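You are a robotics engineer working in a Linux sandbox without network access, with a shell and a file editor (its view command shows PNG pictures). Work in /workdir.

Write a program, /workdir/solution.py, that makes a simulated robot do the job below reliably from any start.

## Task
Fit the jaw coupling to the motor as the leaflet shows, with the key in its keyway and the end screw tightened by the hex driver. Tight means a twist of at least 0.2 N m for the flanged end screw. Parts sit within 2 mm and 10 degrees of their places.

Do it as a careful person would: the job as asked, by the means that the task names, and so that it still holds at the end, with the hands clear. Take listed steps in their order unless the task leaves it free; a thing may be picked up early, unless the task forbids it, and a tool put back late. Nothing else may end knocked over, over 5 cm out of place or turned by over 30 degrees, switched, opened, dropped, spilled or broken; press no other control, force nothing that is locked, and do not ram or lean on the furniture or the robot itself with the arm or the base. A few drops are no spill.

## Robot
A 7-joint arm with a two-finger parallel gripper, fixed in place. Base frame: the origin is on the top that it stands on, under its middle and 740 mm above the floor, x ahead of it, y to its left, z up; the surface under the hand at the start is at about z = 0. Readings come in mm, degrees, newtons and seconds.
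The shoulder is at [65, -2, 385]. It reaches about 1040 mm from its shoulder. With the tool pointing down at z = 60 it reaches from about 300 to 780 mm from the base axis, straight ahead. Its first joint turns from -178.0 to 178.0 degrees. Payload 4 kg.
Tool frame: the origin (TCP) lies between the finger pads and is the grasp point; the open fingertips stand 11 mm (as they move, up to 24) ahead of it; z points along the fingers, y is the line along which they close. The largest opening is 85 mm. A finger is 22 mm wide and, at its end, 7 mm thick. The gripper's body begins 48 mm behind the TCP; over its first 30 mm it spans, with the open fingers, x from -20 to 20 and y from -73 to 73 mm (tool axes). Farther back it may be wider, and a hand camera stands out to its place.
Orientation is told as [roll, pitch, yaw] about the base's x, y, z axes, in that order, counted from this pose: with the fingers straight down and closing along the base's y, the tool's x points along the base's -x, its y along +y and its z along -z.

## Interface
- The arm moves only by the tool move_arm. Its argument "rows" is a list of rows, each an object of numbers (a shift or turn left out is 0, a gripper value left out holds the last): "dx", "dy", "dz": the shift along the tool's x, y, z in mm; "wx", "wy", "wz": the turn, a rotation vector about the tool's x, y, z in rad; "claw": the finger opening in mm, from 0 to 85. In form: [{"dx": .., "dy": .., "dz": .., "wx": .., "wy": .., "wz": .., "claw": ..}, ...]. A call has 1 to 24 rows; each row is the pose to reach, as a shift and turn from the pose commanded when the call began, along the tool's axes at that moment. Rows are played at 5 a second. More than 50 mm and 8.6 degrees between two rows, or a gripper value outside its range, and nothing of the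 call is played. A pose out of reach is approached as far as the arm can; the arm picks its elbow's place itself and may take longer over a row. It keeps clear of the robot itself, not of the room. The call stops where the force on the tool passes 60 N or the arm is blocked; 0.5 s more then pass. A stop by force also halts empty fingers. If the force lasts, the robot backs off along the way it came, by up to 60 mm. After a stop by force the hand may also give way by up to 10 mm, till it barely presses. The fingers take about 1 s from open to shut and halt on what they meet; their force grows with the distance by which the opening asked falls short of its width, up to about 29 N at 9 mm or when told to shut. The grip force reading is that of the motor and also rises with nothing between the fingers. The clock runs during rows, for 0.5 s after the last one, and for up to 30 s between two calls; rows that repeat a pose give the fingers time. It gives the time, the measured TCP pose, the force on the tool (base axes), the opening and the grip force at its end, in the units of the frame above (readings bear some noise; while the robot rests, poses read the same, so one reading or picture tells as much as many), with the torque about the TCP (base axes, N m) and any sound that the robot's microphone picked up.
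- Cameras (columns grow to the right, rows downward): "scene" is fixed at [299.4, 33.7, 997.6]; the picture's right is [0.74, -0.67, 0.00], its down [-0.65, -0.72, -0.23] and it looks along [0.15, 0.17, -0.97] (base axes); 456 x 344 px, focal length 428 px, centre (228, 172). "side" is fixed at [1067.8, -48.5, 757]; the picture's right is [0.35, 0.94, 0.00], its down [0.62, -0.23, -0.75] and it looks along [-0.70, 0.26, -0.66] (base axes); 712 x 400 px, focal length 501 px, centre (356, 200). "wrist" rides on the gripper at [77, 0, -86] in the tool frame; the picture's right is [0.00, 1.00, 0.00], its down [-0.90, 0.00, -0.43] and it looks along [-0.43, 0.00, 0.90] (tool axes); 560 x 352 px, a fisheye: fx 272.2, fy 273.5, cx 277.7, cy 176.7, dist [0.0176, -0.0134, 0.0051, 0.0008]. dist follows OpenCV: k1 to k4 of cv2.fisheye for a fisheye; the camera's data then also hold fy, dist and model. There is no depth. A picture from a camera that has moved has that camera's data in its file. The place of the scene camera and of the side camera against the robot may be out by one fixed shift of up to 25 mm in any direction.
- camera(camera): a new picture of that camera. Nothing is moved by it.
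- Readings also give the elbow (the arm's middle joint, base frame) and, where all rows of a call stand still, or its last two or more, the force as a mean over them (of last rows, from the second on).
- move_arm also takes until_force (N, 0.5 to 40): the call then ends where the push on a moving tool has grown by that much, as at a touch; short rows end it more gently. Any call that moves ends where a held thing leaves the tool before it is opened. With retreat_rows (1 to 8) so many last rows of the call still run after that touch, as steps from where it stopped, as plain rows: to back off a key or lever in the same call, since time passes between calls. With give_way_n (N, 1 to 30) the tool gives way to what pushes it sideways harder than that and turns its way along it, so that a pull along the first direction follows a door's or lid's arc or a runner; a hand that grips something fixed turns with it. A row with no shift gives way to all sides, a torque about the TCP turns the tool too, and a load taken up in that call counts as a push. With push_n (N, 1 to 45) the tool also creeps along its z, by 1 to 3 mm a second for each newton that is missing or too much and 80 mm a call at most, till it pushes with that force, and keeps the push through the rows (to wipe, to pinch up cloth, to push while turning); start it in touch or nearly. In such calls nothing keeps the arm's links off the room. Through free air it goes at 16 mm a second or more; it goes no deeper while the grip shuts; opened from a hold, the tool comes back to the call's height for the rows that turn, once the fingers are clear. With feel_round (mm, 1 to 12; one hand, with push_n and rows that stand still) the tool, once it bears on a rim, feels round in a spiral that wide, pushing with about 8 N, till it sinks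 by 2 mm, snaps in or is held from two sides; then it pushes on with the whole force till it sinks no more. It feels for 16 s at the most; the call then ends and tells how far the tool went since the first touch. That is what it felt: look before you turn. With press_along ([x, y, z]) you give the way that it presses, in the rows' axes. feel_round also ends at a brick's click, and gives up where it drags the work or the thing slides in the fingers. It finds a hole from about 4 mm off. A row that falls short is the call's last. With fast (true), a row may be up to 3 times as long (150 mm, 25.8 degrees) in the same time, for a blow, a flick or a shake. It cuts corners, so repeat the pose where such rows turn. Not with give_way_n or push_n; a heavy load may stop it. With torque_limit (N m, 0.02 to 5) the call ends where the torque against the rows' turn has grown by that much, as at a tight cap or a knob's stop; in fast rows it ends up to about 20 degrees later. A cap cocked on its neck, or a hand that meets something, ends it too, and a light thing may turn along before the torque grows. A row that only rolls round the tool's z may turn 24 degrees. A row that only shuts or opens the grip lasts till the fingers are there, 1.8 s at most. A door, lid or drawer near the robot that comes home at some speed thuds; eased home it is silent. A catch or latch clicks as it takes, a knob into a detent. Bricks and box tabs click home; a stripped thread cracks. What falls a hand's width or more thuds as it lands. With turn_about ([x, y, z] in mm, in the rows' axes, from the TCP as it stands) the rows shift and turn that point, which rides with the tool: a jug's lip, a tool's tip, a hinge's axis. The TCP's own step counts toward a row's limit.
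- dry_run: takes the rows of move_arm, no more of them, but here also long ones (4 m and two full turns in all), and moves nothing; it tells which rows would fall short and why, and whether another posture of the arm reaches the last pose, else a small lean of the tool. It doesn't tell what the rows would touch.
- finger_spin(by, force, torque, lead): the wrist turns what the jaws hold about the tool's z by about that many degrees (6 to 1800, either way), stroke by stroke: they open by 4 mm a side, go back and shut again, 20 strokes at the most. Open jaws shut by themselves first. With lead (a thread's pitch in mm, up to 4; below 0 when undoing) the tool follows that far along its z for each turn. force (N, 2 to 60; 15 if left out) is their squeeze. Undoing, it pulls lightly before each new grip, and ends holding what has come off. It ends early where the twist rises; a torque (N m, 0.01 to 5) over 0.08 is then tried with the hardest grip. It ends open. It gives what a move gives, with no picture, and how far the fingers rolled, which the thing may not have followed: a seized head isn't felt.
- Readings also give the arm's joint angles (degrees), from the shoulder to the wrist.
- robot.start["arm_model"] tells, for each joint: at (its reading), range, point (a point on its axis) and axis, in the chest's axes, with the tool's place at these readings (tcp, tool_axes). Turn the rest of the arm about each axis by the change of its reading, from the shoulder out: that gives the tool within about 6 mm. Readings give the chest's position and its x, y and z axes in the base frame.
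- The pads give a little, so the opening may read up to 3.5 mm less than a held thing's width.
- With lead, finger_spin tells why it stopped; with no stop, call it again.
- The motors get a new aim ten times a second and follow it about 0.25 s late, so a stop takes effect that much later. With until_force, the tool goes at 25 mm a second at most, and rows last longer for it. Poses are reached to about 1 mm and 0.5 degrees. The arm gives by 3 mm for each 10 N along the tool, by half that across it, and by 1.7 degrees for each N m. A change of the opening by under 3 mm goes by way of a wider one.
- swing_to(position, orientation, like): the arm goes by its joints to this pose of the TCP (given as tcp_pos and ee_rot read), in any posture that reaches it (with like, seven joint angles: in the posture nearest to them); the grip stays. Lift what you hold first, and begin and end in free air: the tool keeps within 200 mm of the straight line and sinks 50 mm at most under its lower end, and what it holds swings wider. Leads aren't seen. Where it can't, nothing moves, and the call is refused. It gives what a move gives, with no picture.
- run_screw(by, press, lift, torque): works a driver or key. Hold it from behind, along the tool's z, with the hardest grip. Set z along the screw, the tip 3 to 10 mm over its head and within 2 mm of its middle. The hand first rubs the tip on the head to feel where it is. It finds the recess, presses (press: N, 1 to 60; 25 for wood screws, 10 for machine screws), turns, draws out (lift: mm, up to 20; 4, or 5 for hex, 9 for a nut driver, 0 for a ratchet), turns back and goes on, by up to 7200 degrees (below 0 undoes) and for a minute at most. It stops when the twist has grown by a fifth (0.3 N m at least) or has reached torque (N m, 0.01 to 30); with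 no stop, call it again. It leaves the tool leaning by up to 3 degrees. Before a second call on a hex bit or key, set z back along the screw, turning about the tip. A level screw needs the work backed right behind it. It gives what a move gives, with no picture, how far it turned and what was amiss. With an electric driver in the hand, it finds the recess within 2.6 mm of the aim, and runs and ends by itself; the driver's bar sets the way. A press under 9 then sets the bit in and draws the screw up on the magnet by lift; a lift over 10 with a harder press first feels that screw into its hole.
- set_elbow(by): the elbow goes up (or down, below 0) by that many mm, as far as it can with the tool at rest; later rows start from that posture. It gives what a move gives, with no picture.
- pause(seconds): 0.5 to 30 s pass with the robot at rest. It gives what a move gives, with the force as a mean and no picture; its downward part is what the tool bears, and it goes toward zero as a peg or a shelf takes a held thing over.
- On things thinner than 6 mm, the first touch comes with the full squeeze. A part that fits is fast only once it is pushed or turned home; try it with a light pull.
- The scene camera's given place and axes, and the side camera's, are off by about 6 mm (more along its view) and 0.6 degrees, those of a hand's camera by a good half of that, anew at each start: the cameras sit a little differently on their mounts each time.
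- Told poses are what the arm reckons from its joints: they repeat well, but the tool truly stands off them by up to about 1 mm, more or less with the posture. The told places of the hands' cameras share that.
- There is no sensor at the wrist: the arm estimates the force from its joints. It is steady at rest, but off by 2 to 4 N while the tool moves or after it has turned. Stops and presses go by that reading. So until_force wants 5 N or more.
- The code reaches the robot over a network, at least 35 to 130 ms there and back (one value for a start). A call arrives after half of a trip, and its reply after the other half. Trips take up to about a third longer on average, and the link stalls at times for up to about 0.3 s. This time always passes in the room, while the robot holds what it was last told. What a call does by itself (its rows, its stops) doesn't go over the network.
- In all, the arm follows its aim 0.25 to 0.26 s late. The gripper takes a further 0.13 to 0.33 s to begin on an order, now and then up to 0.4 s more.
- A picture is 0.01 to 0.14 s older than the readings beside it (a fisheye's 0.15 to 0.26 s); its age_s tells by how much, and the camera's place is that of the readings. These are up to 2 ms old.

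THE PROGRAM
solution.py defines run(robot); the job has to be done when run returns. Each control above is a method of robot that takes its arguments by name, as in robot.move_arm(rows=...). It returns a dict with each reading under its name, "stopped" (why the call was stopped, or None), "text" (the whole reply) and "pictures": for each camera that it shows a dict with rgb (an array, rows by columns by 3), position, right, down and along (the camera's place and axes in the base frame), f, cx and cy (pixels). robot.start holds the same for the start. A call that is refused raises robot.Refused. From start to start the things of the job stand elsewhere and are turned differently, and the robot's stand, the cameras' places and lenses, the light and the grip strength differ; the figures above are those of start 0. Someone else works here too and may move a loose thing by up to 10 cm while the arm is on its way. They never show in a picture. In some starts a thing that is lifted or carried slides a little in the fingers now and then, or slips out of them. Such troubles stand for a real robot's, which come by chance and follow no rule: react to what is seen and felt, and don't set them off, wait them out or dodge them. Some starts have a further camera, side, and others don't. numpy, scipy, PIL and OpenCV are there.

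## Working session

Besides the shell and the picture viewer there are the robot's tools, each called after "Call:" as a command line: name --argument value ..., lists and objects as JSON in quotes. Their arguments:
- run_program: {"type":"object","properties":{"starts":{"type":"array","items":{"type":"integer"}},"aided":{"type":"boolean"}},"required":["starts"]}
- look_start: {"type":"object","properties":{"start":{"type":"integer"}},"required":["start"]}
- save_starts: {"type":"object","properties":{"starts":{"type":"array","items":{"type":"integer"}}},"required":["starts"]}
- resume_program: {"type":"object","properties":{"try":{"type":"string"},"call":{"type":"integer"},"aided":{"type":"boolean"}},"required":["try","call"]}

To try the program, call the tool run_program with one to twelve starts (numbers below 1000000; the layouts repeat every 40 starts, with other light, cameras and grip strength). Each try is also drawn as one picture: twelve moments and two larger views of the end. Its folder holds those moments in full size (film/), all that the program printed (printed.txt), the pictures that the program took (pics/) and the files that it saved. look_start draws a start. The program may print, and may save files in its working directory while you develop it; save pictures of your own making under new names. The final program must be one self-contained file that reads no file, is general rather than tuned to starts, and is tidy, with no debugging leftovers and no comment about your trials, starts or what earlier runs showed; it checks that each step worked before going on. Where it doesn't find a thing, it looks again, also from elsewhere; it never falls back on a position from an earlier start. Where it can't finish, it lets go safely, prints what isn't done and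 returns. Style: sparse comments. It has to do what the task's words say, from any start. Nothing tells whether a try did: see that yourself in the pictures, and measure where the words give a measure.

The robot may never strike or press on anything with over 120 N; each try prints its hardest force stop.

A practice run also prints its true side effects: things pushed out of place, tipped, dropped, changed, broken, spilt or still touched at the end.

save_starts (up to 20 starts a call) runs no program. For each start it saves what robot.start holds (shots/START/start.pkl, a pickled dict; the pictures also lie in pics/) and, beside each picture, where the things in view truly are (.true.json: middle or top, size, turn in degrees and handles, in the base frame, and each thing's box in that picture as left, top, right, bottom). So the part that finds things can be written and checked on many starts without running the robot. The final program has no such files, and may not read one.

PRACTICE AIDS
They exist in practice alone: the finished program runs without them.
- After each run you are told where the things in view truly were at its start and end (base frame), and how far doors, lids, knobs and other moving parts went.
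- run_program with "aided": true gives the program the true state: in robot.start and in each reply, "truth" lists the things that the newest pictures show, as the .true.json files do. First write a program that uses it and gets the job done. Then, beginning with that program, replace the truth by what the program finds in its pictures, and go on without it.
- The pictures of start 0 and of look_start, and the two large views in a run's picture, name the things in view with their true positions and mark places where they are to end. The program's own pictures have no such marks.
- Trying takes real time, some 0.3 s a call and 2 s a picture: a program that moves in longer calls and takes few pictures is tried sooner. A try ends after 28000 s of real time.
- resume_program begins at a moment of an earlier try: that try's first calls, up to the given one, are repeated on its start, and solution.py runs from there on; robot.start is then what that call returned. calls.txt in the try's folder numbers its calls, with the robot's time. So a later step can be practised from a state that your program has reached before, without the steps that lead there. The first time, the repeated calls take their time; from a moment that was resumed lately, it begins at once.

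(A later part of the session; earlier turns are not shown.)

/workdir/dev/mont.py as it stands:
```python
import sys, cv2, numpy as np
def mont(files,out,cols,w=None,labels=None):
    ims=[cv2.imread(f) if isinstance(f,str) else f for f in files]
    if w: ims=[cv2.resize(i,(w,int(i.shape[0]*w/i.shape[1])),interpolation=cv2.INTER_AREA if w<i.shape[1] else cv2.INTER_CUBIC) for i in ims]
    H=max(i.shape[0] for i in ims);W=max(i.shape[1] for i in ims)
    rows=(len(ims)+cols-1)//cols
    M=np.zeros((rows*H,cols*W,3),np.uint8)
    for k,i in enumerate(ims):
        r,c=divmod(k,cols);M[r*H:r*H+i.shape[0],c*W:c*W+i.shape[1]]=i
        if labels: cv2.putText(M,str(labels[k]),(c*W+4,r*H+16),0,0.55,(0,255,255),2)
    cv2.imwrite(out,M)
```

```bash
cd /workdir/dev && cat src/5_arm.py src/6_bench.py
```

```text
# ---------------------------------------------------------------- the arm

SHOULDER = np.array([60.0, 0.0, 385.0])
UPPER_ARM, FOREARM, HAND_LENGTH = 420.8, 314.3, 309.5
CAMERA = np.array([77.0, 0.0, -86.0])


def posture(pose):
    """Elbow, wrist and the joint angles 1, 2, 4, 5, 6, 7 with the elbow up; None out of reach."""
    T = hand_frame(pose)
    wrist = T[:3, 3] - HAND_LENGTH * T[:3, 2]
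    span = wrist - SHOULDER
    reach = norm(span)
    if not 255 < reach < 722:
        return None
    j1 = heading(span)
    out, across = radial(j1), radial(j1 + 90)
    rise = np.degrees(np.arccos((UPPER_ARM ** 2 + reach ** 2 - FOREARM ** 2) / (2 * UPPER_ARM * reach)))
    j2 = angle_between(span, Z) - rise
    elbow = SHOULDER + UPPER_ARM * (out * np.sin(np.radians(j2)) + Z * np.cos(np.radians(j2)))
    fore = (wrist - elbow) / FOREARM
    hinge = np.cross(fore, T[:3, 2]) + 1e-3 * across
    side = np.sign(hinge @ across) or 1
    hinge *= side / norm(hinge)
    j5 = np.degrees(np.arctan2(np.cross(across, hinge) @ fore, across @ hinge))
    j7 = np.degrees(np.arctan2(np.cross(hinge, T[:3, 1]) @ T[:3, 2], -hinge @ T[:3, 1]))
    joints = j1, j2, angle_between(elbow - SHOULDER, fore), j5, side * angle_between(fore, T[:3, 2]), j7
    return elbow, wrist, np.array(joints)


def reachable(pose):
    found = posture(pose)
    return found is not None and 268 < norm(found[1] - SHOULDER) < 706 and (abs(found[2]) < [105, 110, 145, 140, 112, 158]).all()


def in_reach(pose):
    """The pose, moved level toward or away from the shoulder as far as the arm's length asks."""
    span = pose[:3] - HAND_LENGTH * hand_frame(pose)[:3, 2] - SHOULDER
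    level = np.sqrt(max(np.clip(norm(span), 266, 712) ** 2 - span[2] ** 2, 1))
    return pose + np.r_[span[:2] * (level / norm(span[:2]) - 1), 0, 0, 0]


def raised(pose, by):
    return pose + [0, 0, by, 0, 0]


def to_polar(pose):
    """Radius and bearing from the shoulder, height, yaw against the bearing, tilt."""
    bearing = heading(pose[:2] - SHOULDER[:2])
    return np.array([norm(pose[:2] - SHOULDER[:2]), bearing, pose[2], wrap(pose[3] - bearing - 180), pose[4]])


def from_polar(p):
    return np.r_[(SHOULDER + p[0] * radial(p[1]))[:2], p[2], p[1] + p[3] + 180, p[4]]


def arc(a, b):
    """Poses from a to b round the shoulder, never turning the wrist through its end stop."""
    p, q = to_polar(a), to_polar(b)
    d = q - p
    length = norm([d[0], np.radians(d[1]) * max(p[0], q[0]), d[2]])
    n = int(max(length / 44, np.hypot(d[1] + d[3], d[4]) / 7.8)) + 1
    return [from_polar(p + d * i / n) for i in range(1, n + 1)]


def line(a, b, step=44):
    d = np.asarray(b, float) - a
    d[3] = wrap(d[3])
    n = int(max(norm(d[:3]) / step, norm(d[3:]) / 7.8)) + 1
    return [a + d * i / n for i in range(1, n + 1)]


def as_rows(start, poses):
    rows, last = [], np.zeros(3)
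    for pose in poses:
        T = inv(start) @ hand_frame(pose)
        short = Rotation.from_matrix(T[:3, :3]).as_rotvec()
        last = min(short, short * (1 - 2 * np.pi / max(norm(short), 1)), key=lambda w: norm(w - last))
        rows.append(dict(zip(('dx', 'dy', 'dz', 'wx', 'wy', 'wz'), np.r_[T[:3, 3], last].tolist())))
    return rows


class Arm:
    def __init__(self, robot):
        self.robot = robot
        self.mount = np.zeros(6)
        self.note(robot.start)

    def note(self, reply):
        self.T = shift(*reply['tcp_pos'])
        self.T[:3, :3] = Rotation.from_euler('xyz', reply['ee_rot'], degrees=True).as_matrix() @ np.diag([-1, 1, -1])
        self.pose = hand_pose(self.T)
        self.width, self.joints = reply['width'], np.array(reply['joint angles'])
        self.force, self.twist = np.array(reply['ft_force']), float(self.T[:3, 2] @ reply['ft_torque'])
        self.stopped = reply.get('stopped')

    def play(self, poses, claw=None, **options):
        """Runs through the poses; False if the arm was stopped or fell short."""
        for i in range(0, len(poses), 24):
            rows, end = as_rows(self.T, poses[i:i + 24]), hand_frame(poses[i:i + 24][-1])
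            if claw is not None:
                rows = [dict(row, claw=float(claw)) for row in rows]
            self.note(self.robot.move_arm(rows=rows, **options))
            if self.stopped or norm(self.T[:3, 3] - end[:3, 3]) > 15 or turned(self.T, end) > 4:
                return False
        return True

    def move(self, pose, tolerance=1.5):
        for _ in range(4):
            if norm(self.pose[:3] - pose[:3]) < tolerance and turned(self.T, hand_frame(pose)) < tolerance:
                return
            self.play(line(self.pose, pose))
        if norm(self.pose[:3] - pose[:3]) > 3:
            raise Trouble('the arm does not get to its goal')

    def rise(self, by):
        self.move(in_reach(raised(self.pose, by)))

    def feel(self, pose, force, step=1.5):
        """Goes gently toward the pose; True if it touched something on the way."""
        return not self.play(line(self.pose, pose, step), until_force=force)

    def can_follow(self, poses):
        reply = self.robot.dry_run(rows=as_rows(self.T, poses[::-(len(poses) // 24 + 1)][::-1]))
        return 'row' not in str(reply.get('would fall short'))

    def swing(self, pose):
        j1, j2, j4, j5, j6, j7 = posture(pose)[2].tolist()
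        angles = Rotation.from_matrix(hand_frame(pose)[:3, :3] @ np.diag([-1, 1, -1])).as_euler('xyz', degrees=True)
        try:
            self.note(self.robot.swing_to(position=pose[:3].tolist(), orientation=angles.tolist(), like=[j1, j2, 0, j4, j5, j6, j7]))
        except self.robot.Refused:
            return False
        return True

    def claw(self, width):
        self.note(self.robot.move_arm(rows=[{'claw': float(width)}]))

    def rest(self):
        self.note(self.robot.pause(seconds=0.5))

    def look(self):
        self.rest()
        return View(self.robot.camera(camera='wrist')['pictures']['wrist'], self.T, self.width, self.mount)


def vantage(point, distance, yaw, tilt):
    """The hand pose that shows the point at that distance in the clear part of the picture."""
    aim = CAMERA + distance * np.array([-np.sin(np.radians(13)), 0, np.cos(np.radians(13))])
    return np.r_[point - hand_frame([0, 0, 0, yaw, tilt])[:3, :3] @ aim, yaw, tilt]



# ---------------------------------------------------------------- the bench: what is where, and moving among it

class Bench:
    def __init__(self, robot):
        self.arm = Arm(robot)
        self.where = {PLINTH: np.eye(4)}
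        self.held, self.hold, self.held_width = None, None, 0.0
        self.open_wood = None

    def others(self, *left_out):
        return [(shape, T) for shape, T in self.where.items() if shape not in left_out]

    def gap(self, pose, width, *left_out):
        """How far the hand keeps from the things on the bench; negative if it would meet the bench itself."""
        T, hand = hand_frame(pose), hand_shape(round(width))
        lowest = [apply(T, piece)[:, 2].min() for piece in hand.pieces]
        if min(lowest) < 0.4 or min(lowest[6:]) < 8:
            return -1.0
        return clearance(hand, T, self.others(*left_out))

    def route(self, goal, width):
        def gap(pose):
            load = clearance(self.held.shape, hand_frame(pose) @ self.hold, self.others()) if self.held else 30
            return min(load, self.gap(pose, width))

        start = self.arm.pose
        tight = min(gap(start), gap(goal), 14) - 4
        for height in sorted({max(start[2], goal[2], h) for h in range(0, 500, 55)}):
            a, b = (in_reach(np.r_[p[:2], height, p[3:]]) for p in (start, goal))
            up, over, down = ([in_reach(p) for p in leg] for leg in (line(start, a), arc(a, b), line(b, goal)))
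            short = len(over) == 1
            if all(gap(p) > (tight if short else 16) for p in [a] + over) and all(gap(p) > tight for p in up + down):
                return up + over + down
        return None

    def travel(self, goal, width=None):
        """width is the opening that an empty hand takes on the way."""
        goal = in_reach(goal)
        for _ in range(3):
            path = self.route(goal, max(width or 0, self.arm.width))
            if path is None:
                break
            arrived = self.arm.play(path, claw=width)
            self.check_hold(wait=not arrived)
            if arrived:
                return
        raise Trouble('the way is blocked')

    def check_hold(self, wait=False):
        if self.held and wait:
            self.arm.rest()
        if self.held and self.arm.width < self.held_width - 3:
            part, self.held = self.held, None
            self.last_seen = (self.arm.T @ self.hold)[:3, 3]
            raise Trouble(f'the {part.name} slipped out of the fingers')

    def view_of(self, point, distance, yaw=0.0, tilt=-13.0):
        """A picture of the point from about that distance; None if the arm cannot get there."""
        polar = to_polar(vantage(point, distance, heading(point - SHOULDER) + 180 + yaw, tilt))
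        pose = in_reach(from_polar(np.clip(polar, [230, -95, 0, -150, -40], [800, 92, 500, 150, 40])))
        while self.gap(pose, 85) < 20:
            pose = in_reach(raised(pose, 30))
        path = self.route(pose, 85)
        if path is None or not self.arm.can_follow(path):
            return None
        self.travel(pose, 85)
        return self.arm.look()

    def sweep(self, centre, wide=1.0):
        bearing = heading(centre - SHOULDER)
        stops = [(out, side * 160) for side in (-1, 1) for out in (-220, -70, 80, 230)[::-side]]
        views = [self.view_of(centre * [1, 1, 0] + wide * (out * radial(bearing) + side * radial(bearing + 90)), 410) for out, side in stops]
        return [v for v in views if v]

    def find_motor(self):
        """Looks where the fixed camera aims first, then all along the bench."""
        scene = self.arm.robot.start['pictures']['scene']
        eye, along = np.array(scene['position']), np.array(scene['along'])
        aim = heading(eye - along * eye[2] / along[2] - SHOULDER)
        self.arm.play(line(self.arm.pose, np.r_[self.arm.pose[:2], 420, self.arm.pose[3:]]), claw=85)
        any(self.arm.swing(from_polar([480, bearing, 400, 0, -13])) for bearing in (np.clip(aim, -45, 45), 0, -30))
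        for bearing in (aim, 0, 40, 80, -40, -80):
            self.travel(from_polar([480, bearing, 400, 0, -13]))
            first = self.arm.look()
            for _, xy in motor_spots([first], SHOULDER + 500 * radial(bearing)):
                view = self.view_of(np.r_[xy, 125], 270)
                value, T = scan(MOTOR, [view], upright(*xy), 21, 1.5, np.arange(0, 90, 3)) if view else (0, None)
                if value > 0.45:
                    return slid(T, *fit(MOTOR, [view], lambda x, v: slid(T, *x), [3, 3, 3])), [view, first]
        raise Trouble('the motor is not to be seen')

    def survey(self):
        motor, first = self.find_motor()
        centre = motor[:3, 3]
        views = [self.view_of(centre + 125 * Z, 190, yaw, tilt) for yaw, tilt in ((-45, -10), (-135, 10), (45, 10), (135, -10))]
        views = [v for v in views if v] + first + self.sweep(centre)
        self.arm.mount, self.where[MOTOR] = calibrate(views, motor)
        self.open_wood = Plan(views, centre, 500, 10)
        for shape, find in ((LEAFLET, find_leaflet), (STAND, find_stand)):
            self.note(shape, find(views, centre, self.others()))
        for part in (HEX_DRIVER, *PARTS):
            self.note(part.shape, locate(part, views, centre, 440, self.others()))

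    def note(self, shape, T):
        if T is None:
            self.where.pop(shape, None)
        else:
            self.where[shape] = T

    def search(self, part, near=None):
        """Looks round where the part last was, then over the whole bench."""
        self.note(part.shape, None)
        centre = self.where[MOTOR][:3, 3]
        rounds = [(centre, 440, lambda: self.sweep(centre)), (centre, 620, lambda: self.sweep(centre, 1.7))]
        if near is not None:
            spot = near * [1, 1, 0]
            rounds.insert(0, (spot, 170, lambda: [self.view_of(spot + 50 * radial(a), 290) for a in (0, 120, 240)]))
        for middle, half, look in rounds:
            views = [v for v in look() if v]
            self.note(part.shape, locate(part, views, middle, half, self.others()) if views else None)
            if part.shape in self.where:
                return
        raise Trouble(f'the {part.name} is not to be seen')
```

```bash
cd /workdir/dev && cat src/7_hands.py src/8_job.py
```

```text
# ---------------------------------------------------------------- picking up and putting down

def pose_for(T, hold):
    """The hand pose that brings a part, held so, to T."""
    pose = hand_pose(T @ inv(hold))
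    pose[:3] += T[:3, 3] - (hand_frame(pose) @ hold)[:3, 3]
    return pose


def awkward(pose):
    return 0.012 * abs(to_polar(pose)[3]) + 0.05 * abs(pose[4])


@dataclass
class Grasp:
    hold: np.ndarray  # the part's pose in the tool frame
    width: float
    opening: float
    merit: float


class Hands(Bench):
    last_seen = taken = None

    def grasps(self, part, grip, yaws, tilts):
        """The grasps of the part where it now is that the arm reaches and that touch nothing else."""
        T, (height, depth, width) = self.where[part.shape], grip
        for yaw, tilt in product(yaws, tilts):
            pose = np.r_[apply(T, height * Z) - (fingertip(width) - depth) * hand_frame([0, 0, 0, yaw, tilt])[:3, 2], yaw, tilt]
            pose[2] += max(0, 0.9 - apply(hand_frame(pose), hand_shape(width).points)[:, 2].min())
            if reachable(pose) and reachable(raised(pose, 60)):
                for room, least in ((16, 7), (7, 1.5)):
                    gap = self.gap(pose, width + room, part.shape)
                    if gap > least:
                        yield Grasp(inv(hand_frame(pose)) @ T, width, width + room, min(gap, 12) / 2 + room / 3 - awkward(pose))
                        break

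    def face_yaws(self, part):
        return heading(self.where[part.shape][:3, 0]) + 90 + np.arange(0, 360, part.faces or 15)

    def can_reach(self, pose, width):
        path = self.route(in_reach(raised(pose, 60)), width)
        return path is not None and self.arm.can_follow(path + [pose])

    def follow(self, part, views):
        """Updates the part's pose from the views; False if the newest shows that it has been moved."""
        old, others = self.where[part.shape], self.others(part.shape)
        seen = locate(part, views[-1:], old[:3, 3], 130, others)
        middle = part.shape.points.mean(0)
        if seen is None or norm(apply(seen, middle) - apply(old, middle)) > 5:
            self.note(part.shape, seen)
            self.last_seen = old[:3, 3]
            return False
        new = locate(part, views, old[:3, 3], 20, others) if len(views) > 1 else seen
        self.where[part.shape] = like(part, seen if new is None else new, old)
        return True

    def grip(self, part, grasp):
        """Closes on the part, watching it on the way down. False if it is no longer to be had that way."""
        def goal(height):
            return raised(pose_for(self.where[part.shape], grasp.hold), height)

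        views = []
        for height in (120, 60):
            self.travel(goal(height), grasp.opening)
            views.append(self.arm.look())
            if not (self.follow(part, views) and reachable(goal(0)) and self.gap(goal(0), grasp.opening, part.shape) > 1):
                return False
        self.arm.move(goal(55), 0.7)
        touched = self.arm.feel(goal(0), 12, step=5)
        views.append(self.arm.look())
        old, others = self.where[part.shape], self.others(part.shape)
        T = refine(part, views, old, others)
        before, now = (agreement(part.shape, [v], T[None], others)[0] for v in views[1:])
        if not touched and now > 0.5 * before:
            self.where[part.shape] = T
            self.arm.move(goal(0), 0.3)
            self.arm.claw(0)
            if abs(self.arm.width - grasp.width) < 2:
                self.held, self.held_width = part, self.arm.width
                self.hold = inv(self.arm.T) @ self.where.pop(part.shape)
                self.hold[1, 3] -= apply(self.hold, part.grip[0] * Z)[1]
                self.taken = self.hold
                return True
            self.arm.claw(grasp.opening)
        self.arm.rise(60)
        return False

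    def lift(self, by):
        self.arm.rise(by)
        self.check_hold()

    def inspect_hold(self, pivot=None):
        """Looks how the part sits in the fingers now, and whether it has slid; gives the picture."""
        view = self.arm.look()
        self.check_hold()
        part, others, taken = self.held, self.others(), view.hand @ self.taken
        axes = upright(*apply(taken, (part.grip[0] if pivot is None else pivot) * Z), self.arm.pose[3])
        spin = 2 * (part in (MOTOR_HUB, PUMP_HUB, COUPLING_SPIDER)) + 0.01
        roll = 0.4 * (part is HEX_DRIVER) + 0.01

        def moved(x):
            return axes @ nudge(np.r_[x[:5], 0]) @ inv(axes) @ taken @ turn(Z, x[5])

        def fitted(start, spread):
            T = moved(start + fit(part.shape, [view], lambda x, v: moved(start + x), spread, others=others))
            return agreement(part.shape, [view], T[None], others)[0], T

        value, T = fitted(np.zeros(6), [0.6, 0.3, 0.4, roll, 0.7, spin])
        grid = np.array([(x, 0, 0, 0, pitch, 0) for x, pitch in product((0, -0.8, 0.8, -1.6, 1.6), (0, -2, 2, -4, 4, -7, 7, -10, 10))], float)
        poses, drops = np.array([moved(x) for x in grid]), np.arange(-4, 24, 0.5)
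        values = np.array([agreement(part.shape, [view], shift(z=-d) @ poses, others) for d in drops]) - 0.004 * norm(grid * [3, 0, 0, 0, 1, 0], axis=1)
        drop, best = np.unravel_index(values.argmax(), values.shape)
        better, elsewhere = fitted(grid[best] - [0, 0, drops[drop], 0, 0, 0], [0.7, 0.4, 2, roll, 2, spin])
        if better > value + 0.08:
            T, self.taken = elsewhere, inv(view.hand) @ elsewhere
        self.hold = inv(view.hand) @ T
        return view

    def let_go(self, ease):
        part, self.held = self.held, None
        self.where[part.shape] = self.arm.T @ self.hold
        self.arm.claw(min(self.arm.width + ease, 85))
        self.arm.rest()

    def free_spots(self, near):
        plan = self.open_wood
        out = norm(plan.xy - SHOULDER[:2], axis=-1)
        spots = plan.xy[(plan.ring('wood', 0, 0, 70) > 0.9) & (out > 320) & (out < 650)][::3]
        for xy in sorted(spots, key=lambda xy: norm(xy - near[:2])):
            if clearance(ELBOW_ROOM, upright(*xy), self.others()) > 5:
                yield xy

    def set_aside(self, part):
        """Moves a part that is out of reach, hemmed in or lying to a free spot, standing if that can be done."""
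        T = self.where.pop(part.shape)
        spots = list(islice(self.free_spots(T[:3, 3]), 0, 60, 12))
        self.where[part.shape] = T
        plans = []
        if T[2, 2] > 0.9:
            height, depth, width = part.grip
            grip = (13, 4, 24) if part is END_SCREW else (height - 3 * (part is SHAFT_KEY), depth, width)
            grasps = list(self.grasps(part, grip, self.face_yaws(part), (0, -12, 12, -22, 22, -32, 32)))
        else:
            along = heading(T[:3, 2])
            grasps = list(self.grasps(part, (12, 4, 6), (along, along + 180), (0, -20, 20, -45, -55)))
            grasps += self.grasps(part, (12, 4, 24), (along + 90, along - 90), (0, -20, 20))
        for grasp in grasps:
            for bonus, rest in ((20, np.eye(4)), (20, shift(z=24) @ turn(X, 180)), (0, shift(*-T[:2, 3]) @ T)):
                if bonus and rest[2, 2] < 0 and part is not SHAFT_KEY:
                    continue
                for xy, yaw in product(spots, range(0, 360, 30)):
                    goal = upright(*xy, 0, yaw) @ rest
                    pose = pose_for(goal, grasp.hold)
                    if abs((goal @ inv(grasp.hold))[2, 1]) < 0.05 and abs(pose[4]) < 58 and reachable(pose):
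                        plans.append((grasp.merit + bonus - awkward(pose) - norm(xy - T[:2, 3]) / 200, grasp, goal))
        for _, grasp, goal in sorted(plans, key=lambda p: -p[0])[:200]:
            if self.gap(pose_for(goal, grasp.hold), grasp.width + 12, part.shape) > 10 and self.can_reach(pose_for(T, grasp.hold), grasp.opening):
                if self.grip(part, grasp):
                    self.lift(25)
                    self.put_down(goal)
                return
        raise Trouble(f'the {part.name} lies where the hand cannot take it')

    def put_down(self, T):
        self.travel(raised(pose_for(T, self.hold), 20))
        self.inspect_hold()
        self.arm.move(raised(pose_for(T, self.hold), 5), 0.4)
        self.arm.feel(raised(pose_for(T, self.hold), -3), 5, step=0.7)
        part = self.held
        self.let_go(12)
        self.where[part.shape] = T
        self.arm.rise(60)

    def fetch(self, part, merit, tilts=(0,)):
        """Ends with the part in the hand, by the grasp that merit(hold) rates best; it gives None for a useless one."""
        for _ in range(9):
            if part.shape not in self.where:
                self.search(part, self.last_seen)
            T = self.where[part.shape]
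            grasps = self.grasps(part, part.grip, self.face_yaws(part), tilts) if T[2, 2] > 0.9 else ()
            rated = sorted(((g.merit + m, g) for g in grasps if (m := merit(g.hold)) is not None), key=lambda r: -r[0])
            grasp = next((g for _, g in rated[:12] if self.can_reach(pose_for(T, g.hold), g.opening)), None)
            if grasp is None:
                self.set_aside(part)
            elif self.grip(part, grasp):
                return
        raise Trouble(f'the {part.name} could not be picked up')


# ---------------------------------------------------------------- the job

NUDGES = [(0, 0), (0, 0), (0.7, 0), (-0.7, 0), (0, 0.7), (0, -0.7), (1.4, 0), (-1.4, 0), (0.8, 1.2), (-0.8, -1.2)]
HEAD = 22.5
SCREWED_HOME = 130.2


class Job(Hands):
    def motor_in(self, view):
        """The motor's pose as this view has it, which takes up the arm's own error in this posture."""
        T = self.where[MOTOR]
        others = self.others(MOTOR) + ([(self.held.shape, view.hand @ self.hold)] if self.held else [])
        return slid(T, *fit(MOTOR, [view], lambda x, v: slid(T, *x), [1.5, 1.5, 0.4, 1], others=others))

    def best_seat(self, part, hold):
        """The merit and the turn of the best way to seat a part that is held so."""
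        best = (None, None)
        spins = np.arange(0, 360, part.period) if part.period else np.arange(0, 360, 30) - hand_pose(inv(hold))[3]
        for spin in spins:
            pose = pose_for(self.where[MOTOR] @ upright(0, part.seat[0], part.release, spin), hold)
            if reachable(pose) and reachable(raised(pose, 60)):
                merit = 2 * min(self.gap(pose, part.grip[2] + part.ease, part.shape), 1.5) - awkward(pose)
                if best[0] is None or merit > best[0]:
                    best = merit, spin
        return best

    def insert(self, part):
        spin, motor = self.best_seat(part, self.hold)[1], self.where[MOTOR]

        def at(z, aside=(0, 0)):
            pose = pose_for(motor @ upright(0, part.seat[0], z, spin), self.hold)
            return pose + np.r_[rotated(aside, pose[3]), 0, 0, 0]

        self.travel(at(part.entry + 30))
        motor = self.motor_in(self.inspect_hold())
        for aside in NUDGES:
            self.arm.move(at(part.entry + 4), 0.4)
            motor = self.motor_in(self.inspect_hold())
            self.arm.move(at(part.entry + 2, aside), 0.2)
            self.arm.feel(at(part.release - 3 * (part.release == part.seat[1]), aside), 7, step=1.2)
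            self.check_hold()
            if (self.arm.T @ self.hold)[2, 3] - motor[2, 3] < part.release + 2:
                self.let_go(part.ease)
                self.where[part.shape] = self.where[MOTOR] @ upright(0, *part.seat, spin)
                self.arm.rise(45)
                return
            self.lift(5)
        raise Trouble(f'the {part.name} does not go into its place')

    def offset_of(self, part, views):
        """How far above its seat the part stands on the motor, how far it is turned, and how well that fits."""
        seat = inv(self.where[MOTOR]) @ self.where[part.shape]
        motors = {id(v): self.motor_in(v) for v in views}
        others = self.others(part.shape)

        def place(x, v):
            return motors[id(v)] @ slid(seat, 0, 0, x[1], x[0])

        def value(x):
            return np.mean([agreement(part.shape, [v], place(x, v)[None], others)[0] for v in views])

        turns = (0, -6, 6, -12, 12) if part.period > 90 else (0,)
        rough = np.array(max(product(np.arange(-7, 18.0), turns), key=value))
        x = rough + fit(part.shape, views, lambda x, v: place(rough + x, v), [1, 3 if part.period else 0.01], (2, 1.5, 1.2), others)
        return x[0], x[1], value(x)

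    def mount(self, part):
        self.fetch(part, lambda hold: self.best_seat(part, hold)[0])
        self.lift(40)
        self.inspect_hold()
        self.insert(part)
        self.arm.claw(70)
        views = [self.arm.look()]
        self.arm.move(in_reach(self.arm.pose + np.r_[55 * radial(self.arm.pose[3]), 0, 0]))
        views.append(self.arm.look())
        return self.offset_of(part, views)

    def tip(self):
        return (self.arm.T @ self.hold)[:3, 3]

    def driver_at(self, tip, yaw):
        """The hand pose at that yaw that holds the driver upright with its tip there."""
        return pose_for(upright(*tip, yaw - hand_pose(inv(self.hold))[3]), self.hold)

    def twist(self, angle, push=6):
        tip, yaw = self.tip(), self.arm.pose[3]
        count = int(abs(angle) / 7) + 1
        for part in np.array_split(np.arange(1, count + 1) * angle / count, count // 24 + 1):
            self.arm.play([self.driver_at(np.r_[tip[:2], self.tip()[2]], yaw + a) for a in part], push_n=push,
                          press_along=(-self.arm.T[2, :3]).tolist())
        self.check_hold()

    def engage(self, head, yaw):
        """Sets the tip into the socket of the screw whose head is there."""
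        for i, aside in enumerate(NUDGES):
            point = head + np.r_[rotated(aside, yaw), 0]
            self.arm.move(self.driver_at(point + 2.5 * Z, yaw), 0.25)
            self.arm.feel(self.driver_at(point - 5 * Z, yaw), 6, step=0.8)
            for angle in (-25, -25):
                if self.tip()[2] > head[2] - 1.6:
                    self.twist(angle, 4)
            if self.tip()[2] < head[2] - 1.6:
                return
            self.lift(4)
            yaw += 20 if i % 3 < 2 else -40
        raise Trouble('the driver does not find the socket')

    def regrip(self, yaw, hold):
        """Takes a new hold of the driver while it stands in the socket."""
        tip = self.tip()
        self.arm.claw(self.held_width + 9)
        self.hold = hold
        start, goal = self.arm.pose, self.driver_at(tip, yaw)
        turning = arc(start, goal)
        self.arm.play([np.r_[p[:3], q[3:]] for p, q in zip(np.linspace(start, goal, len(turning) + 1)[1:], turning)])
        self.arm.move(goal, 0.3)
        self.arm.claw(0)
        self.hold = self.taken = inv(self.arm.T) @ upright(*tip, yaw - hand_pose(inv(hold))[3])
        view = self.arm.look()
        T = view.hand @ self.hold
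        lean = fit(DRIVER, [view], lambda x, v: T @ turn([*x, 0], 1), [1, 1], (8, 5, 3, 2, 1.5), self.others())
        self.hold = self.taken = self.hold @ turn([*lean, 0], 1)

    def sight_tip(self):
        """Fits the driver, and then its very tip, in a new picture."""
        view = self.inspect_hold()
        T = view.hand @ self.hold
        x = fit(DRIVER_TIP, [view], lambda x, v: slid(T, *x), [1, 1])
        self.hold = inv(view.hand) @ slid(T, *x)
        return view

    def good_yaw(self, head):
        """The yaw over the screw with the most room to turn either way."""
        yaws = heading(head - SHOULDER) + 180 + np.arange(-150, 151, 10)
        ok = [reachable(p) and reachable(raised(p, 25)) and self.gap(p, 32) > 20 for p in (self.driver_at(head, a) for a in yaws)]
        room = np.convolve(ok, np.hanning(15), 'same') * ok
        return yaws[room.argmax()]

    def tighten(self):
        self.fetch(HEX_DRIVER, lambda hold: 0.0, (0, -10, 10, 16, 22, 28, 34, 40))
        home, carrying = self.arm.T @ self.hold, self.hold
        self.lift(50)
        self.inspect_hold()
        head = apply(self.where[SCREW], HEAD * Z)
        yaw = self.good_yaw(head)
        self.travel(self.driver_at(head + 25 * Z - 22 * radial(yaw), yaw))
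        self.inspect_hold()
        self.arm.move(self.driver_at(head + 8 * Z - 22 * radial(yaw), yaw))
        head = apply(self.motor_in(self.sight_tip()) @ inv(self.where[MOTOR]), head)
        rim = head + 3.5 * radial(yaw + 90)
        self.arm.move(self.driver_at(rim + 5 * Z, yaw), 0.4)
        if not self.arm.feel(self.driver_at(rim - 4 * Z, yaw), 5, step=0.6):
            raise Trouble('the head of the end screw is not where it should be')
        ray = self.hold[:3, 3] - CAMERA
        self.hold = self.taken = shift(*ray * (head[2] - self.tip()[2]) / (self.arm.T[2, :3] @ ray)) @ self.hold
        self.lift(3)
        self.engage(head, yaw)
        self.twist(-30)
        socket = head[2] - self.tip()[2]
        tilted = abs(self.arm.pose[4]) > 4
        if tilted:
            self.regrip(self.arm.pose[3], inv(hand_frame([0, 0, 115, 0, 0])))
        self.run_down(socket)
        if tilted:
            hold, self.hold = self.hold, carrying
            yaw, self.hold = self.good_yaw(head), hold
            self.regrip(yaw, carrying)
        self.lift(30)
        self.inspect_hold()
        self.put_back(home, hand_pose(home @ inv(carrying))[3])

    def run_down(self, socket):
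        """Turns the screw in, stroke by stroke, till the handle rides over in the pads."""
        signs, first = 0, self.tip()[2]
        for _ in range(16):
            while to_polar(self.arm.pose)[3] > -100:
                self.twist(-40 if signs == 0 else -10)
                signs += self.arm.width > self.held_width + 0.35 and self.tip()[2] < first - 3.5
                if signs >= 2:
                    self.twist(6)
                    return
            tip, polar = self.tip(), to_polar(self.arm.pose)
            back = 8 + 60 * ((140 - polar[3]) // 60)
            yaw = self.arm.pose[3]
            self.arm.move(self.driver_at(tip + (socket + 5) * Z, yaw), 1)
            self.arm.play([self.driver_at(tip + (socket + 5) * Z, yaw + a) for a in np.linspace(0, back, int(back / 7.5) + 2)[1:]])
            self.engage(tip + socket * Z, yaw + back)
        raise Trouble('the end screw does not get tight')

    def put_back(self, home, yaw):
        tube = self.where[STAND][:3, 3] + 34 * Z
        self.travel(self.driver_at(tube + 25 * Z, yaw))
        for aside in NUDGES:
            self.arm.move(self.driver_at(tube + 7 * Z, yaw), 0.5)
            view = self.sight_tip()
            T = self.where[STAND]
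            others = self.others(STAND) + [(DRIVER, view.hand @ self.hold)]
            tube = apply(slid(T, *fit(STAND, [view], lambda x, v: slid(T, *x), [1.5, 1.5, 0.5], others=others)), 34 * Z)
            point = tube + np.r_[rotated(1.5 * np.array(aside), yaw), 0]
            self.arm.move(self.driver_at(point + 3 * Z, yaw), 0.3)
            self.arm.feel(self.driver_at(point - 33 * Z, yaw), 7, step=2)
            if self.tip()[2] < 9:
                self.let_go(12)
                self.arm.rise(65)
                return
            self.lift(5)
        raise Trouble('the driver does not go back into its stand')


def run(robot):
    job = Job(robot)
    job.survey()
    for part in (MOTOR_HUB, SHAFT_KEY, END_SCREW):
        job.mount(part)
    job.tighten()
    for part in (COUPLING_SPIDER, PUMP_HUB):
        job.mount(part)
    job.arm.rise(80)
```

```bash
cd /workdir/dev && cat debug.py mk.sh d.sh ed.py L.py; ls; ls ../runs | tail -20
```

```text
# ---- development logging
import pickle,builtins,traceback,functools
np.set_printoptions(precision=2,suppress=True,linewidth=200)
OUT=open('dbg.txt','w'); LOG=[]; STATE={'truth':{},'calls':0,'t':0,'ctx':[]}
def dbg(*a): builtins.print('%4d %5.0f'%(STATE['calls'],STATE['t']),'  '*len(STATE['ctx']),*a,file=OUT,flush=True)
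TRUE={'motor hub':('motor hub',19.5),'key':('shaft key',12),'end screw':('flanged end screw',11.25),'spider':('coupling spider',7.5),'pump hub':('pump hub',19.5),'hex driver':('hex driver',67)}
class Spy:
    def __init__(s,r): s._r=r; s.start=r.start; s.Refused=r.Refused
    def __getattr__(s,n):
        f=getattr(s._r,n)
        def g(**k):
            r=f(**k); STATE['calls']+=1; STATE['t']=r.get('t',STATE['t'])
            if n=='camera':
                STATE['truth']={t['name']:t for t in r.get('truth') or []}; STATE['pic']=r['pictures']['wrist']
            if r.get('stopped') and 'as much as was asked' not in r['stopped']: dbg('STOP',n,r['stopped'][:150],r.get('tcp_pos'),r.get('ft_force'),r.get('width'))
            if n=='dry_run' and 'row' in str(r.get('would fall short')): dbg('DRY',r['text'][:130])
            for key in r:
                if 'sound' in key or 'heard' in key: dbg('SOUND',key,r[key])
            return r
        return g
def err(part,T):
    n,h=TRUE[part.name]; t=STATE['truth'].get(n)
    if not t or T is None: return '-'
    d=apply(T,[0,0,h])-t['centre']; d=turn(Z,-JOB.arm.pose[3])[:3,:3]@d
    return 'err%s yaw%.0f tilt %.0f/%s'%(d.round(1),wrap(heading(T[:3,0])-t['yaw'],part.period) if part.period else 0,angle_between(T[:3,2],Z),t['tilt'])
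def short(x):
    if isinstance(x,Part): return x.name
    if isinstance(x,Grasp): return 'grasp(%s w%d o%d)'%(to_polar(pose_for(JOB.where[x.part.shape],x.hold)).round() if hasattr(x,'part') else '',x.width,x.opening)
    if isinstance(x,np.ndarray): return str(x[:3,3].round(1))+' y%.0f'%heading(x[:3,0]) if x.shape==(4,4) else str(x.round(1))
    if isinstance(x,(list,tuple)): return '('+','.join(short(i) for i in x)+')'
    if isinstance(x,float): return '%.2f'%x
    if isinstance(x,View): return 'v'
    return '' if callable(x) else str(x)
def trace(cls,name,after=None,enter=False):
    if not hasattr(cls,name): return
    f=getattr(cls,name)
    def g(self,*a,**k):
        if enter: dbg(name,*map(short,a))
        STATE['ctx'].append(name+':'+next((p.name for p in a if isinstance(p,Part)),''))
        try: r=f(self,*a,**k)
        except Trouble as e:
            STATE['ctx'].pop()
            if not hasattr(e,'seen'): e.seen=1; dbg('TROUBLE in',name,e)
            raise
        STATE['ctx'].pop()
        if after: dbg('<'+name,after(self,r,*a))
        return r
    setattr(cls,name,g)
_look=Arm.look
def look(self):
    v=_look(self)
    LOG.append(dict(ctx=list(STATE['ctx']),pic=STATE['pic'],T=self.T.copy(),w=self.width,truth=STATE['truth'],mount=self.mount.copy(),call=STATE['calls'],
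        where={n:JOB.where[s].copy() for n,s in globals().items() if isinstance(s,Shape) and s in JOB.where},held=JOB.held and JOB.held.name,hold=None if JOB.hold is None else JOB.hold.copy()))
    return v
Arm.look=look
trace(Job,'survey',lambda s,r:'mount %s motor %s '%(s.arm.mount,short(s.where[MOTOR]))+' '.join('%s %s;'%(p.name,short(s.where.get(p.shape))) for p in (*PARTS,HEX_DRIVER)))
for n in ('mount',): trace(Job,n,lambda s,r,p:short(r)+' '+str([(t['centre'],t['yaw'],t['tilt']) for k,t in STATE['truth'].items() if k==TRUE[p.name][0]]),True)
for n in ('set_aside','search','put_down','tighten','put_back','regrip','run_down','insert'): trace(Job,n,None,True)
trace(Job,'grip',lambda s,r,p,g:'%s polar %s w %.1f/%d'%(r,to_polar(s.arm.pose).round(),s.arm.width,g.opening))
trace(Job,'follow',lambda s,r,p,v:'#%d %s %s'%(len(LOG)-1,r,err(p,s.where.get(p.shape))))
trace(Job,'inspect_hold',lambda s,r,*a:'#%d hold %s pitch %.1f %s a%.2f'%(len(LOG)-1,s.hold[:3,3],np.degrees(np.arctan2(s.hold[0,2],-s.hold[2,2])),err(s.held,s.arm.T@s.hold),agreement(s.held.shape,[r],(r.hand@s.hold)[None],s.others())[0]))
trace(Job,'motor_in',lambda s,r,v:turn(Z,-s.arm.pose[3])[:3,:3]@(r-s.where[MOTOR])[:3,3] if s.held else '')
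trace(Job,'twist',lambda s,r,*a:'%s tip %s rel %.0f w %.1f t7 %.2f F %s'%(a,s.tip(),to_polar(s.arm.pose)[3],s.arm.width,s.arm.twist,s.arm.force))
trace(Job,'engage',lambda s,r,h,y:'head %s tip %s'%(h,s.tip()))
trace(Arm,'feel',lambda s,r,p,*a:'%s left %s foot %s F %s'%(r,(s.pose-p)[:3],(s.T@JOB.hold)[2,3].round(1) if JOB.held else '',s.force))
_init=Job.__init__
def init(self,robot):
    global JOB; JOB=self; _init(self,robot)
Job.__init__=init
_run=run
def run(robot):
    try: _run(Spy(robot))
    except Exception: dbg(traceback.format_exc()); builtins.print(traceback.format_exc()[-300:])
    finally: pickle.dump(LOG,open('log.pkl','wb'))
trace(Job,'sight_tip',lambda s,r,*a:'hold %s %s'%(s.hold[:3,3],err(s.held,s.arm.T@s.hold)))
#!/bin/sh
cd /workdir; if [ "$1" = final ]; then cat dev/src/*.py > solution.py; else cat dev/src/*.py dev/debug.py $1 > solution.py; fi; python3 -m py_compile solution.py && wc -l solution.py
#!/bin/sh
# d.sh run from-pattern count
grep -v "motor_in $\|^ *File\|^    [ a-z~^]*[(~^.=]\|^Traceback\|^$" /workdir/runs/$1/dbg.txt | sed -n "/$2/,\$p" | sed 's/  */ /g' | cut -c1-${4:-150} | head -${3:-60}
import re
def sub(f,a,b,n=1):
    p='/workdir/dev/src/'+f if not f.startswith('/') else f; s=open(p).read()
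    assert a in s,(f,a[:60]); open(p,'w').write(s.replace(a,b) if n==0 else s.replace(a,b,n))
def put(f,name,new,indent=''):
    """replace def/class name with new text"""
    p='/workdir/dev/src/'+f; s=open(p).read()
    m=re.search(r'^%s(def|class) %s\b'%(indent,name),s,re.M); assert m,(f,name)
    e=re.search(r'^ {0,%d}\S'%len(indent),s[m.end():].split('\n',1)[1],re.M)
    rest=s[m.end():].split('\n',1)[1]; tail=rest[e.start():] if e else ''
    body=rest[:e.start()] if e else rest; blank=body[len(body.rstrip('\n'))+1:]
    open(p,'w').write(s[:m.start()]+(new.strip('\n')+'\n'+blank if new else '')+tail)
def meth(f,name,new): put(f,name,new,'    ')
import glob,pickle,time,sys
exec(''.join(open(f).read() for f in sorted(glob.glob('/workdir/dev/src/*.py'))))
from mont import mont
np.set_printoptions(precision=2,suppress=True,linewidth=170)
def load(run,tags=None,mount=np.zeros(6)):
    out=[]
    for tag,pic,T,w,truth in pickle.load(open(f'/workdir/runs/{run}/log.pkl','rb')):
        if tags and tag not in tags: continue
        v=View(pic,T,w,mount); v.tag=tag; v.rgb=pic['rgb']; v.truth={t['name']:t for t in truth or []}; out.append(v)
    return out
def zoom(v,centre,half,size=480,pts=None,gamma=1,col=(0,255,0)):
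    k=size/2/half; m=v.project(centre)-half
    im=cv2.warpAffine(np.ascontiguousarray(v.rgb[...,::-1]),np.array([[k,0,-k*m[0]],[0,k,-k*m[1]]]),(size,size),flags=cv2.INTER_CUBIC)
    if gamma!=1: im=(255*(im/255.)**gamma).astype(np.uint8)
    if pts is not None:
        for p in (v.project(pts)-m)*k: cv2.circle(im,(int(round(p[0]*16)),int(round(p[1]*16))),16,col,-1,cv2.LINE_AA,4)
    return im
M0=np.array([1.88,0.43,-3.8,-0.49,0.23,-0.3])
def xload(run,name,w=85):
    pic,(p,R)=pickle.load(open(f'/workdir/runs/{run}_start0/x_{name}.pkl','rb')); T=shift(*p); T[:3,:3]=R
    v=View(pic,T,w,M0); v.rgb=pic['rgb']; v.tag=name; return v
def over(v,shape,T,half,size=480,gamma=1,others=()):
    return zoom(v,apply(T,shape.points.mean(0)),half,size,apply(T,v.edges_of(shape,T,others)[:,:3]),gamma)
BY={p.name:p for p in (*PARTS,HEX_DRIVER)}
TRUE={'motor hub':('motor hub',19.5),'key':('shaft key',12),'end screw':('flanged end screw',11.25),'spider':('coupling spider',7.5),'pump hub':('pump hub',19.5),'hex driver':('hex driver',67)}
_L={}
def log(run):
    if run not in _L: _L[run]=pickle.load(open(f'/workdir/runs/{run}/log.pkl','rb'))
    return _L[run]
def V(run,i):
    e=log(run)[i]; v=View(e['pic'],e['T'],e['w'],log(run)[-1]['mount']); v.rgb=e['pic']['rgb']; v.truth=e['truth']; v.e=e
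    v.where={globals()[k]:T for k,T in e['where'].items()}; v.held=BY.get(e['held']); v.hold=e['hold']; v.tag=f'{run[4:]}#{i}'
    return v
def oth(v,*out): return [(s,T) for s,T in v.where.items() if s not in out]
def trueT(v,part):
    n,h=TRUE[part.name]; t=v.truth[n]; return upright(*t['centre'],t['yaw'])@shift(z=-h)
L.py
ba0.py
cal.pkl
col.py
collect.py
corr0.npy
d.sh
debug.py
e1.py
e10.py
e11.py
e12.py
e13.py
e2.py
e3.py
e4.py
e5.py
e6.py
e7.py
e8.py
e9.py
ed.py
explib.py
f1.py
fit0.py
geo.py
kin.py
lay.py
mk.sh
mont.py
o1.py
o2.py
ov.py
src
summ.py
t1.py
t10.py
t2.py
t3.py
t4.py
t5.py
t6.py
t7.py
t8.py
t9.py
turn.py
018_start23
018_start33
018_start8
019_start0
019_start10
019_start13
019_start17
019_start19
019_start21
019_start30
019_start39
019_start4
019_start6
020_start0
021_start0
021_start33
022_start0
022_start23
022_start33
022_start8
```

```bash
cd /workdir/dev && ./d.sh 022_start33 "tighten" 120 160; cat ../runs/022_start33/printed.txt | tail -20
```

```text
 192 230 tighten
 196 234 <follow #38 True err[-0.5 -0.6 0. ] yaw0 tilt 0/0
 199 236 <follow #39 True err[-0.2 -0.6 0. ] yaw0 tilt 0/0
 201 240 <feel False left [-0.52 -0.03 0.57] foot F [-1.6 -0.4 1.5]
 208 246 <grip True polar [234. 1. 119. -1. 10.] w 23.7/39
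 211 248 <inspect_hold #41 hold [ 18.58 -0.02 112.62] pitch -10.3 err[-0.5 0.1 1.1] yaw0 tilt 0/0 a0.94
 214 253 <inspect_hold #42 hold [ 18.76 -0.27 112.69] pitch -10.4 err[-0.1 0.1 1.2] yaw0 tilt 0/1 a0.77
 217 255 <inspect_hold #43 hold [ 18.75 -0.09 112.67] pitch -10.4 err[0.2 0.3 1.3] yaw0 tilt 0/1 a0.77
 217 255 <sight_tip hold [ 17.94 -0.41 112.82] err[ 1. -0. 1.3] yaw0 tilt 0/1
 217 255 <motor_in [-0.6 -0.01 -0.17]
 222 261 <feel True left [-0.28 0.4 5.87] foot 159.9 F [-0.9 -1.2 1. ]
 228 268 <feel True left [0.11 1.03 3.59] foot 156.6 F [-0.1 -0.6 0.6]
 229 269 <twist (-25, 4) tip [537.55 170.38 154.32] rel -115 w 23.7 t7 -0.13 F [1.5 1.6 1. ]
 229 269 <engage head [537.76 169.26 158.03] tip [537.55 170.38 154.32]
 230 270 <twist (-30,) tip [537.93 170.12 154.31] rel -145 w 23.7 t7 -0.41 F [0.1 1.9 5.5]
 230 270 regrip 54.60 [ 0. 0. 115.] y180
 239 279 run_down 3.73
 247 293 <feel True left [-0.27 0.52 5.19] foot 158.2 F [ 1. -0.8 1.3]
 248 294 <twist (-25, 4) tip [537.2 168.9 156.94] rel 78 w 23.7 t7 0.12 F [-0.6 -1.5 3.1]
 249 296 <twist (-25, 4) tip [536.89 169.49 156.21] rel 53 w 23.7 t7 0.08 F [-2.1 -0.5 2.9]
 249 296 <engage head [537.93 170.12 158.03] tip [536.89 169.49 156.21]
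 250 297 <twist (-40,) tip [536.81 169.81 154.42] rel 13 w 23.7 t7 0.44 F [-4.4 -0.7 5.6]
 251 299 <twist (-40,) tip [536.76 170.31 154.32] rel -27 w 23.7 t7 0.32 F [-3.2 -1.8 6.6]
 252 301 <twist (-40,) tip [537.34 170.4 154.31] rel -67 w 23.7 t7 0.42 F [-2.3 -1.8 6.5]
 253 303 <twist (-40,) tip [537.67 170.48 154.22] rel -107 w 23.7 t7 0.22 F [-0.8 -1.5 5.7]
 262 318 <feel False left [-0.58 -0.27 1.47] foot 154.4 F [ 0.4 -0.6 3. ]
 262 318 <engage head [537.67 170.48 157.95] tip [537.82 169.74 154.43]
 263 319 <twist (-40,) tip [537.21 169.51 154.12] rel 101 w 23.7 t7 0.22 F [-1.9 -1.8 4.9]
 264 321 <twist (-40,) tip [537.11 170.04 153.92] rel 60 w 23.7 t7 0.47 F [-1.4 -1.1 4.1]
 265 323 <twist (-40,) tip [537.61 169.9 153.81] rel 20 w 23.7 t7 0.63 F [-3.3 -0.2 3.8]
 266 325 <twist (-40,) tip [537.83 169.93 153.71] rel -19 w 23.7 t7 0.68 F [-2.9 -0.1 4.2]
 267 327 <twist (-40,) tip [537.67 169.82 153.52] rel -59 w 23.7 t7 0.74 F [-3.6 -2.2 5.9]
 268 328 <twist (-40,) tip [537.44 169.6 153.22] rel -99 w 23.7 t7 0.48 F [-3.3 -1.1 5.8]
 269 330 <twist (-40,) tip [537.76 170.03 153.42] rel -139 w 23.7 t7 0.20 F [-2.1 -2. 6.6]
 278 345 <feel False left [ 0.04 -0.4 1.27] foot 153.4 F [-1.1 1.4 2. ]
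 278 345 <engage head [537.76 170.03 157.15] tip [537.68 169.48 153.42]
 279 347 <twist (-40,) tip [537.22 169.64 153.32] rel 69 w 23.7 t7 0.23 F [-2.6 -0.3 6.3]
 280 349 <twist (-40,) tip [537.15 169.84 153.11] rel 29 w 23.7 t7 0.42 F [-4.5 0.1 5.4]
 281 351 <twist (-40,) tip [537.16 169.91 152.92] rel -11 w 23.7 t7 0.55 F [-4.3 -0.1 5.6]
 282 352 <twist (-40,) tip [537.34 170.02 152.82] rel -51 w 23.7 t7 0.50 F [-4.6 -0.1 5.3]
 283 354 <twist (-40,) tip [537.38 170.16 152.72] rel -91 w 23.7 t7 0.27 F [-1.8 0.5 4.6]
 284 356 <twist (-40,) tip [537.7 170.1 152.71] rel -131 w 23.7 t7 0.29 F [-1.6 0.7 5.8]
 294 373 <feel False left [-0.5 0.17 1.48] foot 152.9 F [-0.4 -2.6 3.2]
 294 373 <engage head [537.7 170.1 156.44] tip [537.38 169.83 152.92]
 295 375 <twist (-40,) tip [537.49 169.82 152.82] rel 77 w 23.7 t7 0.32 F [-3.3 -1.9 5.2]
 296 377 <twist (-40,) tip [537.74 170.13 152.31] rel 37 w 23.7 t7 0.54 F [-3.4 -3.5 6.4]
 297 379 <twist (-40,) tip [537.96 170.15 152.32] rel -3 w 23.7 t7 0.49 F [-4.9 -2.6 5.1]
 298 380 <twist (-40,) tip [538.04 169.64 152.32] rel -42 w 23.7 t7 0.62 F [-4.8 -3.5 5.3]
 299 382 <twist (-40,) tip [537.56 169.33 152.11] rel -83 w 23.7 t7 0.44 F [-3.2 -3.3 4.9]
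 300 384 <twist (-40,) tip [537.51 169.67 151.93] rel -122 w 23.7 t7 0.21 F [-3.6 -3.3 4.8]
 309 400 <feel False left [-0.15 -0.53 1.66] foot 152.3 F [-1.5 -0.1 0.5]
 309 400 <engage head [537.51 169.67 155.66] tip [537.58 169.74 152.32]
 310 402 <twist (-40,) tip [537.37 169.68 152.02] rel 85 w 23.7 t7 0.27 F [-2.7 -3.2 7.1]
 311 404 <twist (-40,) tip [537.39 169.82 151.81] rel 46 w 23.7 t7 0.36 F [-2.9 -1.7 4.9]
 312 406 <twist (-40,) tip [537.18 169.72 151.82] rel 6 w 23.7 t7 0.43 F [-4.2 -1. 4. ]
 313 407 <twist (-40,) tip [537.42 170.17 151.62] rel -34 w 23.7 t7 0.54 F [-3.7 -1.6 5. ]
 314 409 <twist (-40,) tip [537.55 169.94 151.61] rel -74 w 23.7 t7 0.49 F [-4.5 -1.1 5.2]
 315 411 <twist (-40,) tip [537.56 169.77 151.51] rel -114 w 23.7 t7 0.23 F [-2.2 -0.9 5.9]
 325 429 <feel False left [ 0.04 -0.33 0.98] foot 151.2 F [ 1.6 -2.1 2.4]
 325 429 <engage head [537.56 169.77 155.24] tip [537.37 169.78 151.21]
 326 430 <twist (-40,) tip [537.33 169.74 151.31] rel 94 w 23.7 t7 0.32 F [-1. -0.9 4.9]
 327 432 <twist (-40,) tip [537.3 170.02 151.21] rel 54 w 23.7 t7 0.40 F [-2.5 -0.5 5.8]
 328 434 <twist (-40,) tip [537.23 169.93 151.32] rel 14 w 23.7 t7 0.58 F [-5.1 -2.1 6.6]
 329 436 <twist (-40,) tip [537.45 170.04 151.01] rel -26 w 23.7 t7 0.66 F [-2.5 -3. 5.7]
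 330 438 <twist (-40,) tip [537.63 169.9 150.72] rel -66 w 23.7 t7 0.57 F [-4.7 -1.4 6.4]
 331 439 <twist (-40,) tip [537.43 169.88 150.72] rel -106 w 23.7 t7 0.43 F [-1.8 -1.3 4.7]
 340 454 <feel True left [-0.03 -0.33 3.97] foot 153.4 F [-0.6 0.7 0.1]
 341 456 <twist (-25, 4) tip [537.49 169.88 153.61] rel 117 w 23.0 t7 0.19 F [-1.4 0.7 2.1]
 342 457 <twist (-25, 4) tip [537.33 170. 153.51] rel 92 w 23.0 t7 0.31 F [-3.8 -0.4 3.5]
 349 466 <feel True left [ 0.4 -0.07 3.87] foot 153.3 F [-1.7 -0.9 1.5]
 350 467 <twist (-25, 4) tip [537.49 169.74 153.32] rel 137 w 23.0 t7 0.07 F [-2.6 -2. 4. ]
 351 468 <twist (-25, 4) tip [536.99 169.68 153.51] rel 112 w 23.0 t7 0.25 F [-4.4 -2.7 4.3]
 359 480 <feel True left [-0.21 -0.67 3.97] foot 153.4 F [ 0.5 -0.5 1.3]
 360 481 <twist (-25, 4) tip [537.36 169.49 153.21] rel 157 w 23.0 t7 -0.04 F [-1. -2.1 5.2]
 361 482 <twist (-25, 4) tip [537.37 169.62 153.02] rel 132 w 23.0 t7 0.28 F [-2.1 -2.8 2.6]
 369 490 <feel True left [ 0.64 -0.35 3.77] foot 153.2 F [ 0. -0.4 0.3]
 370 492 <twist (-25, 4) tip [537.36 169.83 152.92] rel 117 w 23.0 t7 0.25 F [-0.5 -2. 3. ]
 371 493 <twist (-25, 4) tip [537.31 169.83 153.01] rel 92 w 23.0 t7 0.39 F [-0.5 -2.6 3.2]
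 379 503 <feel True left [-0.18 -0.27 3.67] foot 153.1 F [ 0.9 -0.6 1.3]
 380 504 <twist (-25, 4) tip [537.56 169.73 153.02] rel 137 w 23.0 t7 0.17 F [-0.9 -1. 3. ]
 381 505 <twist (-25, 4) tip [537.46 169.89 152.92] rel 112 w 23.0 t7 0.45 F [-1.4 -2.2 2.7]
 389 515 <feel True left [-0.42 0.04 5.57] foot 155.0 F [-0.3 2.2 -0.1]
 390 516 <twist (-25, 4) tip [537.55 169.71 154.71] rel 157 w 23.0 t7 0.11 F [-0.3 2.9 2. ]
 391 518 <twist (-25, 4) tip [537.38 169.36 154.42] rel 132 w 23.0 t7 0.34 F [-1.5 2.5 2.6]
 399 525 <feel True left [-0.36 0.31 5.37] foot 154.8 F [-1.9 -0.5 1.2]
 400 526 <twist (-25, 4) tip [538.36 168.78 154.51] rel 117 w 23.0 t7 0.15 F [-4.8 -1.8 2.4]
 401 528 <twist (-25, 4) tip [538.09 168.52 154.73] rel 92 w 23.0 t7 0.35 F [-6.6 -1.7 3.6]
 410 539 <feel True left [ 0. -0.34 4.87] foot 154.3 F [2.1 0.1 0.7]
 411 541 <twist (-25, 4) tip [535.48 170.28 154.41] rel 137 w 23.0 t7 -0.02 F [0.7 1.6 5.8]
 412 542 <twist (-25, 4) tip [535.91 170.96 154.52] rel 112 w 23.0 t7 0.11 F [0.4 0.2 4.5]
 420 551 <feel True left [0.44 0.48 8.47] foot 157.9 F [-0.1 0.7 1.1]
 421 552 <twist (-25, 4) tip [537.35 170.47 157.81] rel 157 w 23.0 t7 0.03 F [-1.2 -0.1 2.3]
 422 553 <twist (-25, 4) tip [537.65 170.57 157.91] rel 132 w 23.0 t7 0.31 F [-3.1 0.4 3.6]
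 429 560 <feel True left [0.31 0.06 8.17] foot 157.6 F [-1.3 0.7 -0.8]
 430 561 <twist (-25, 4) tip [536.22 170.99 154.41] rel 117 w 23.0 t7 0.23 F [-3.1 1.6 0.4]
 431 563 <twist (-25, 4) tip [536.62 171.29 154.52] rel 92 w 23.0 t7 0.51 F [-3.5 0.2 2.7]
 433 564 TROUBLE in engage the driver does not find the socket
 433 564 Traceback (most recent call last):
 try: _run(Spy(robot))
 try: r=f(self,*a,**k)
 try: r=f(self,*a,**k)
 try: r=f(self,*a,**k)
 raise Trouble('the driver does not find the socket')
<run_path>.Trouble: the driver does not find the socket
+ back)
    ~~~~~~~~~~~^^^^^^^^^^^^^^^^^^^^^^^^^^^^^^
  File "solution.py", line 1400, in g
    try: r=f(self,*a,**k)
           ~^^^^^^^^^^^^^
  File "solution.py", line 1246, in engage
    raise Trouble('the driver does not find the socket')
<run_path>.Trouble: the driver does not find the socket
```

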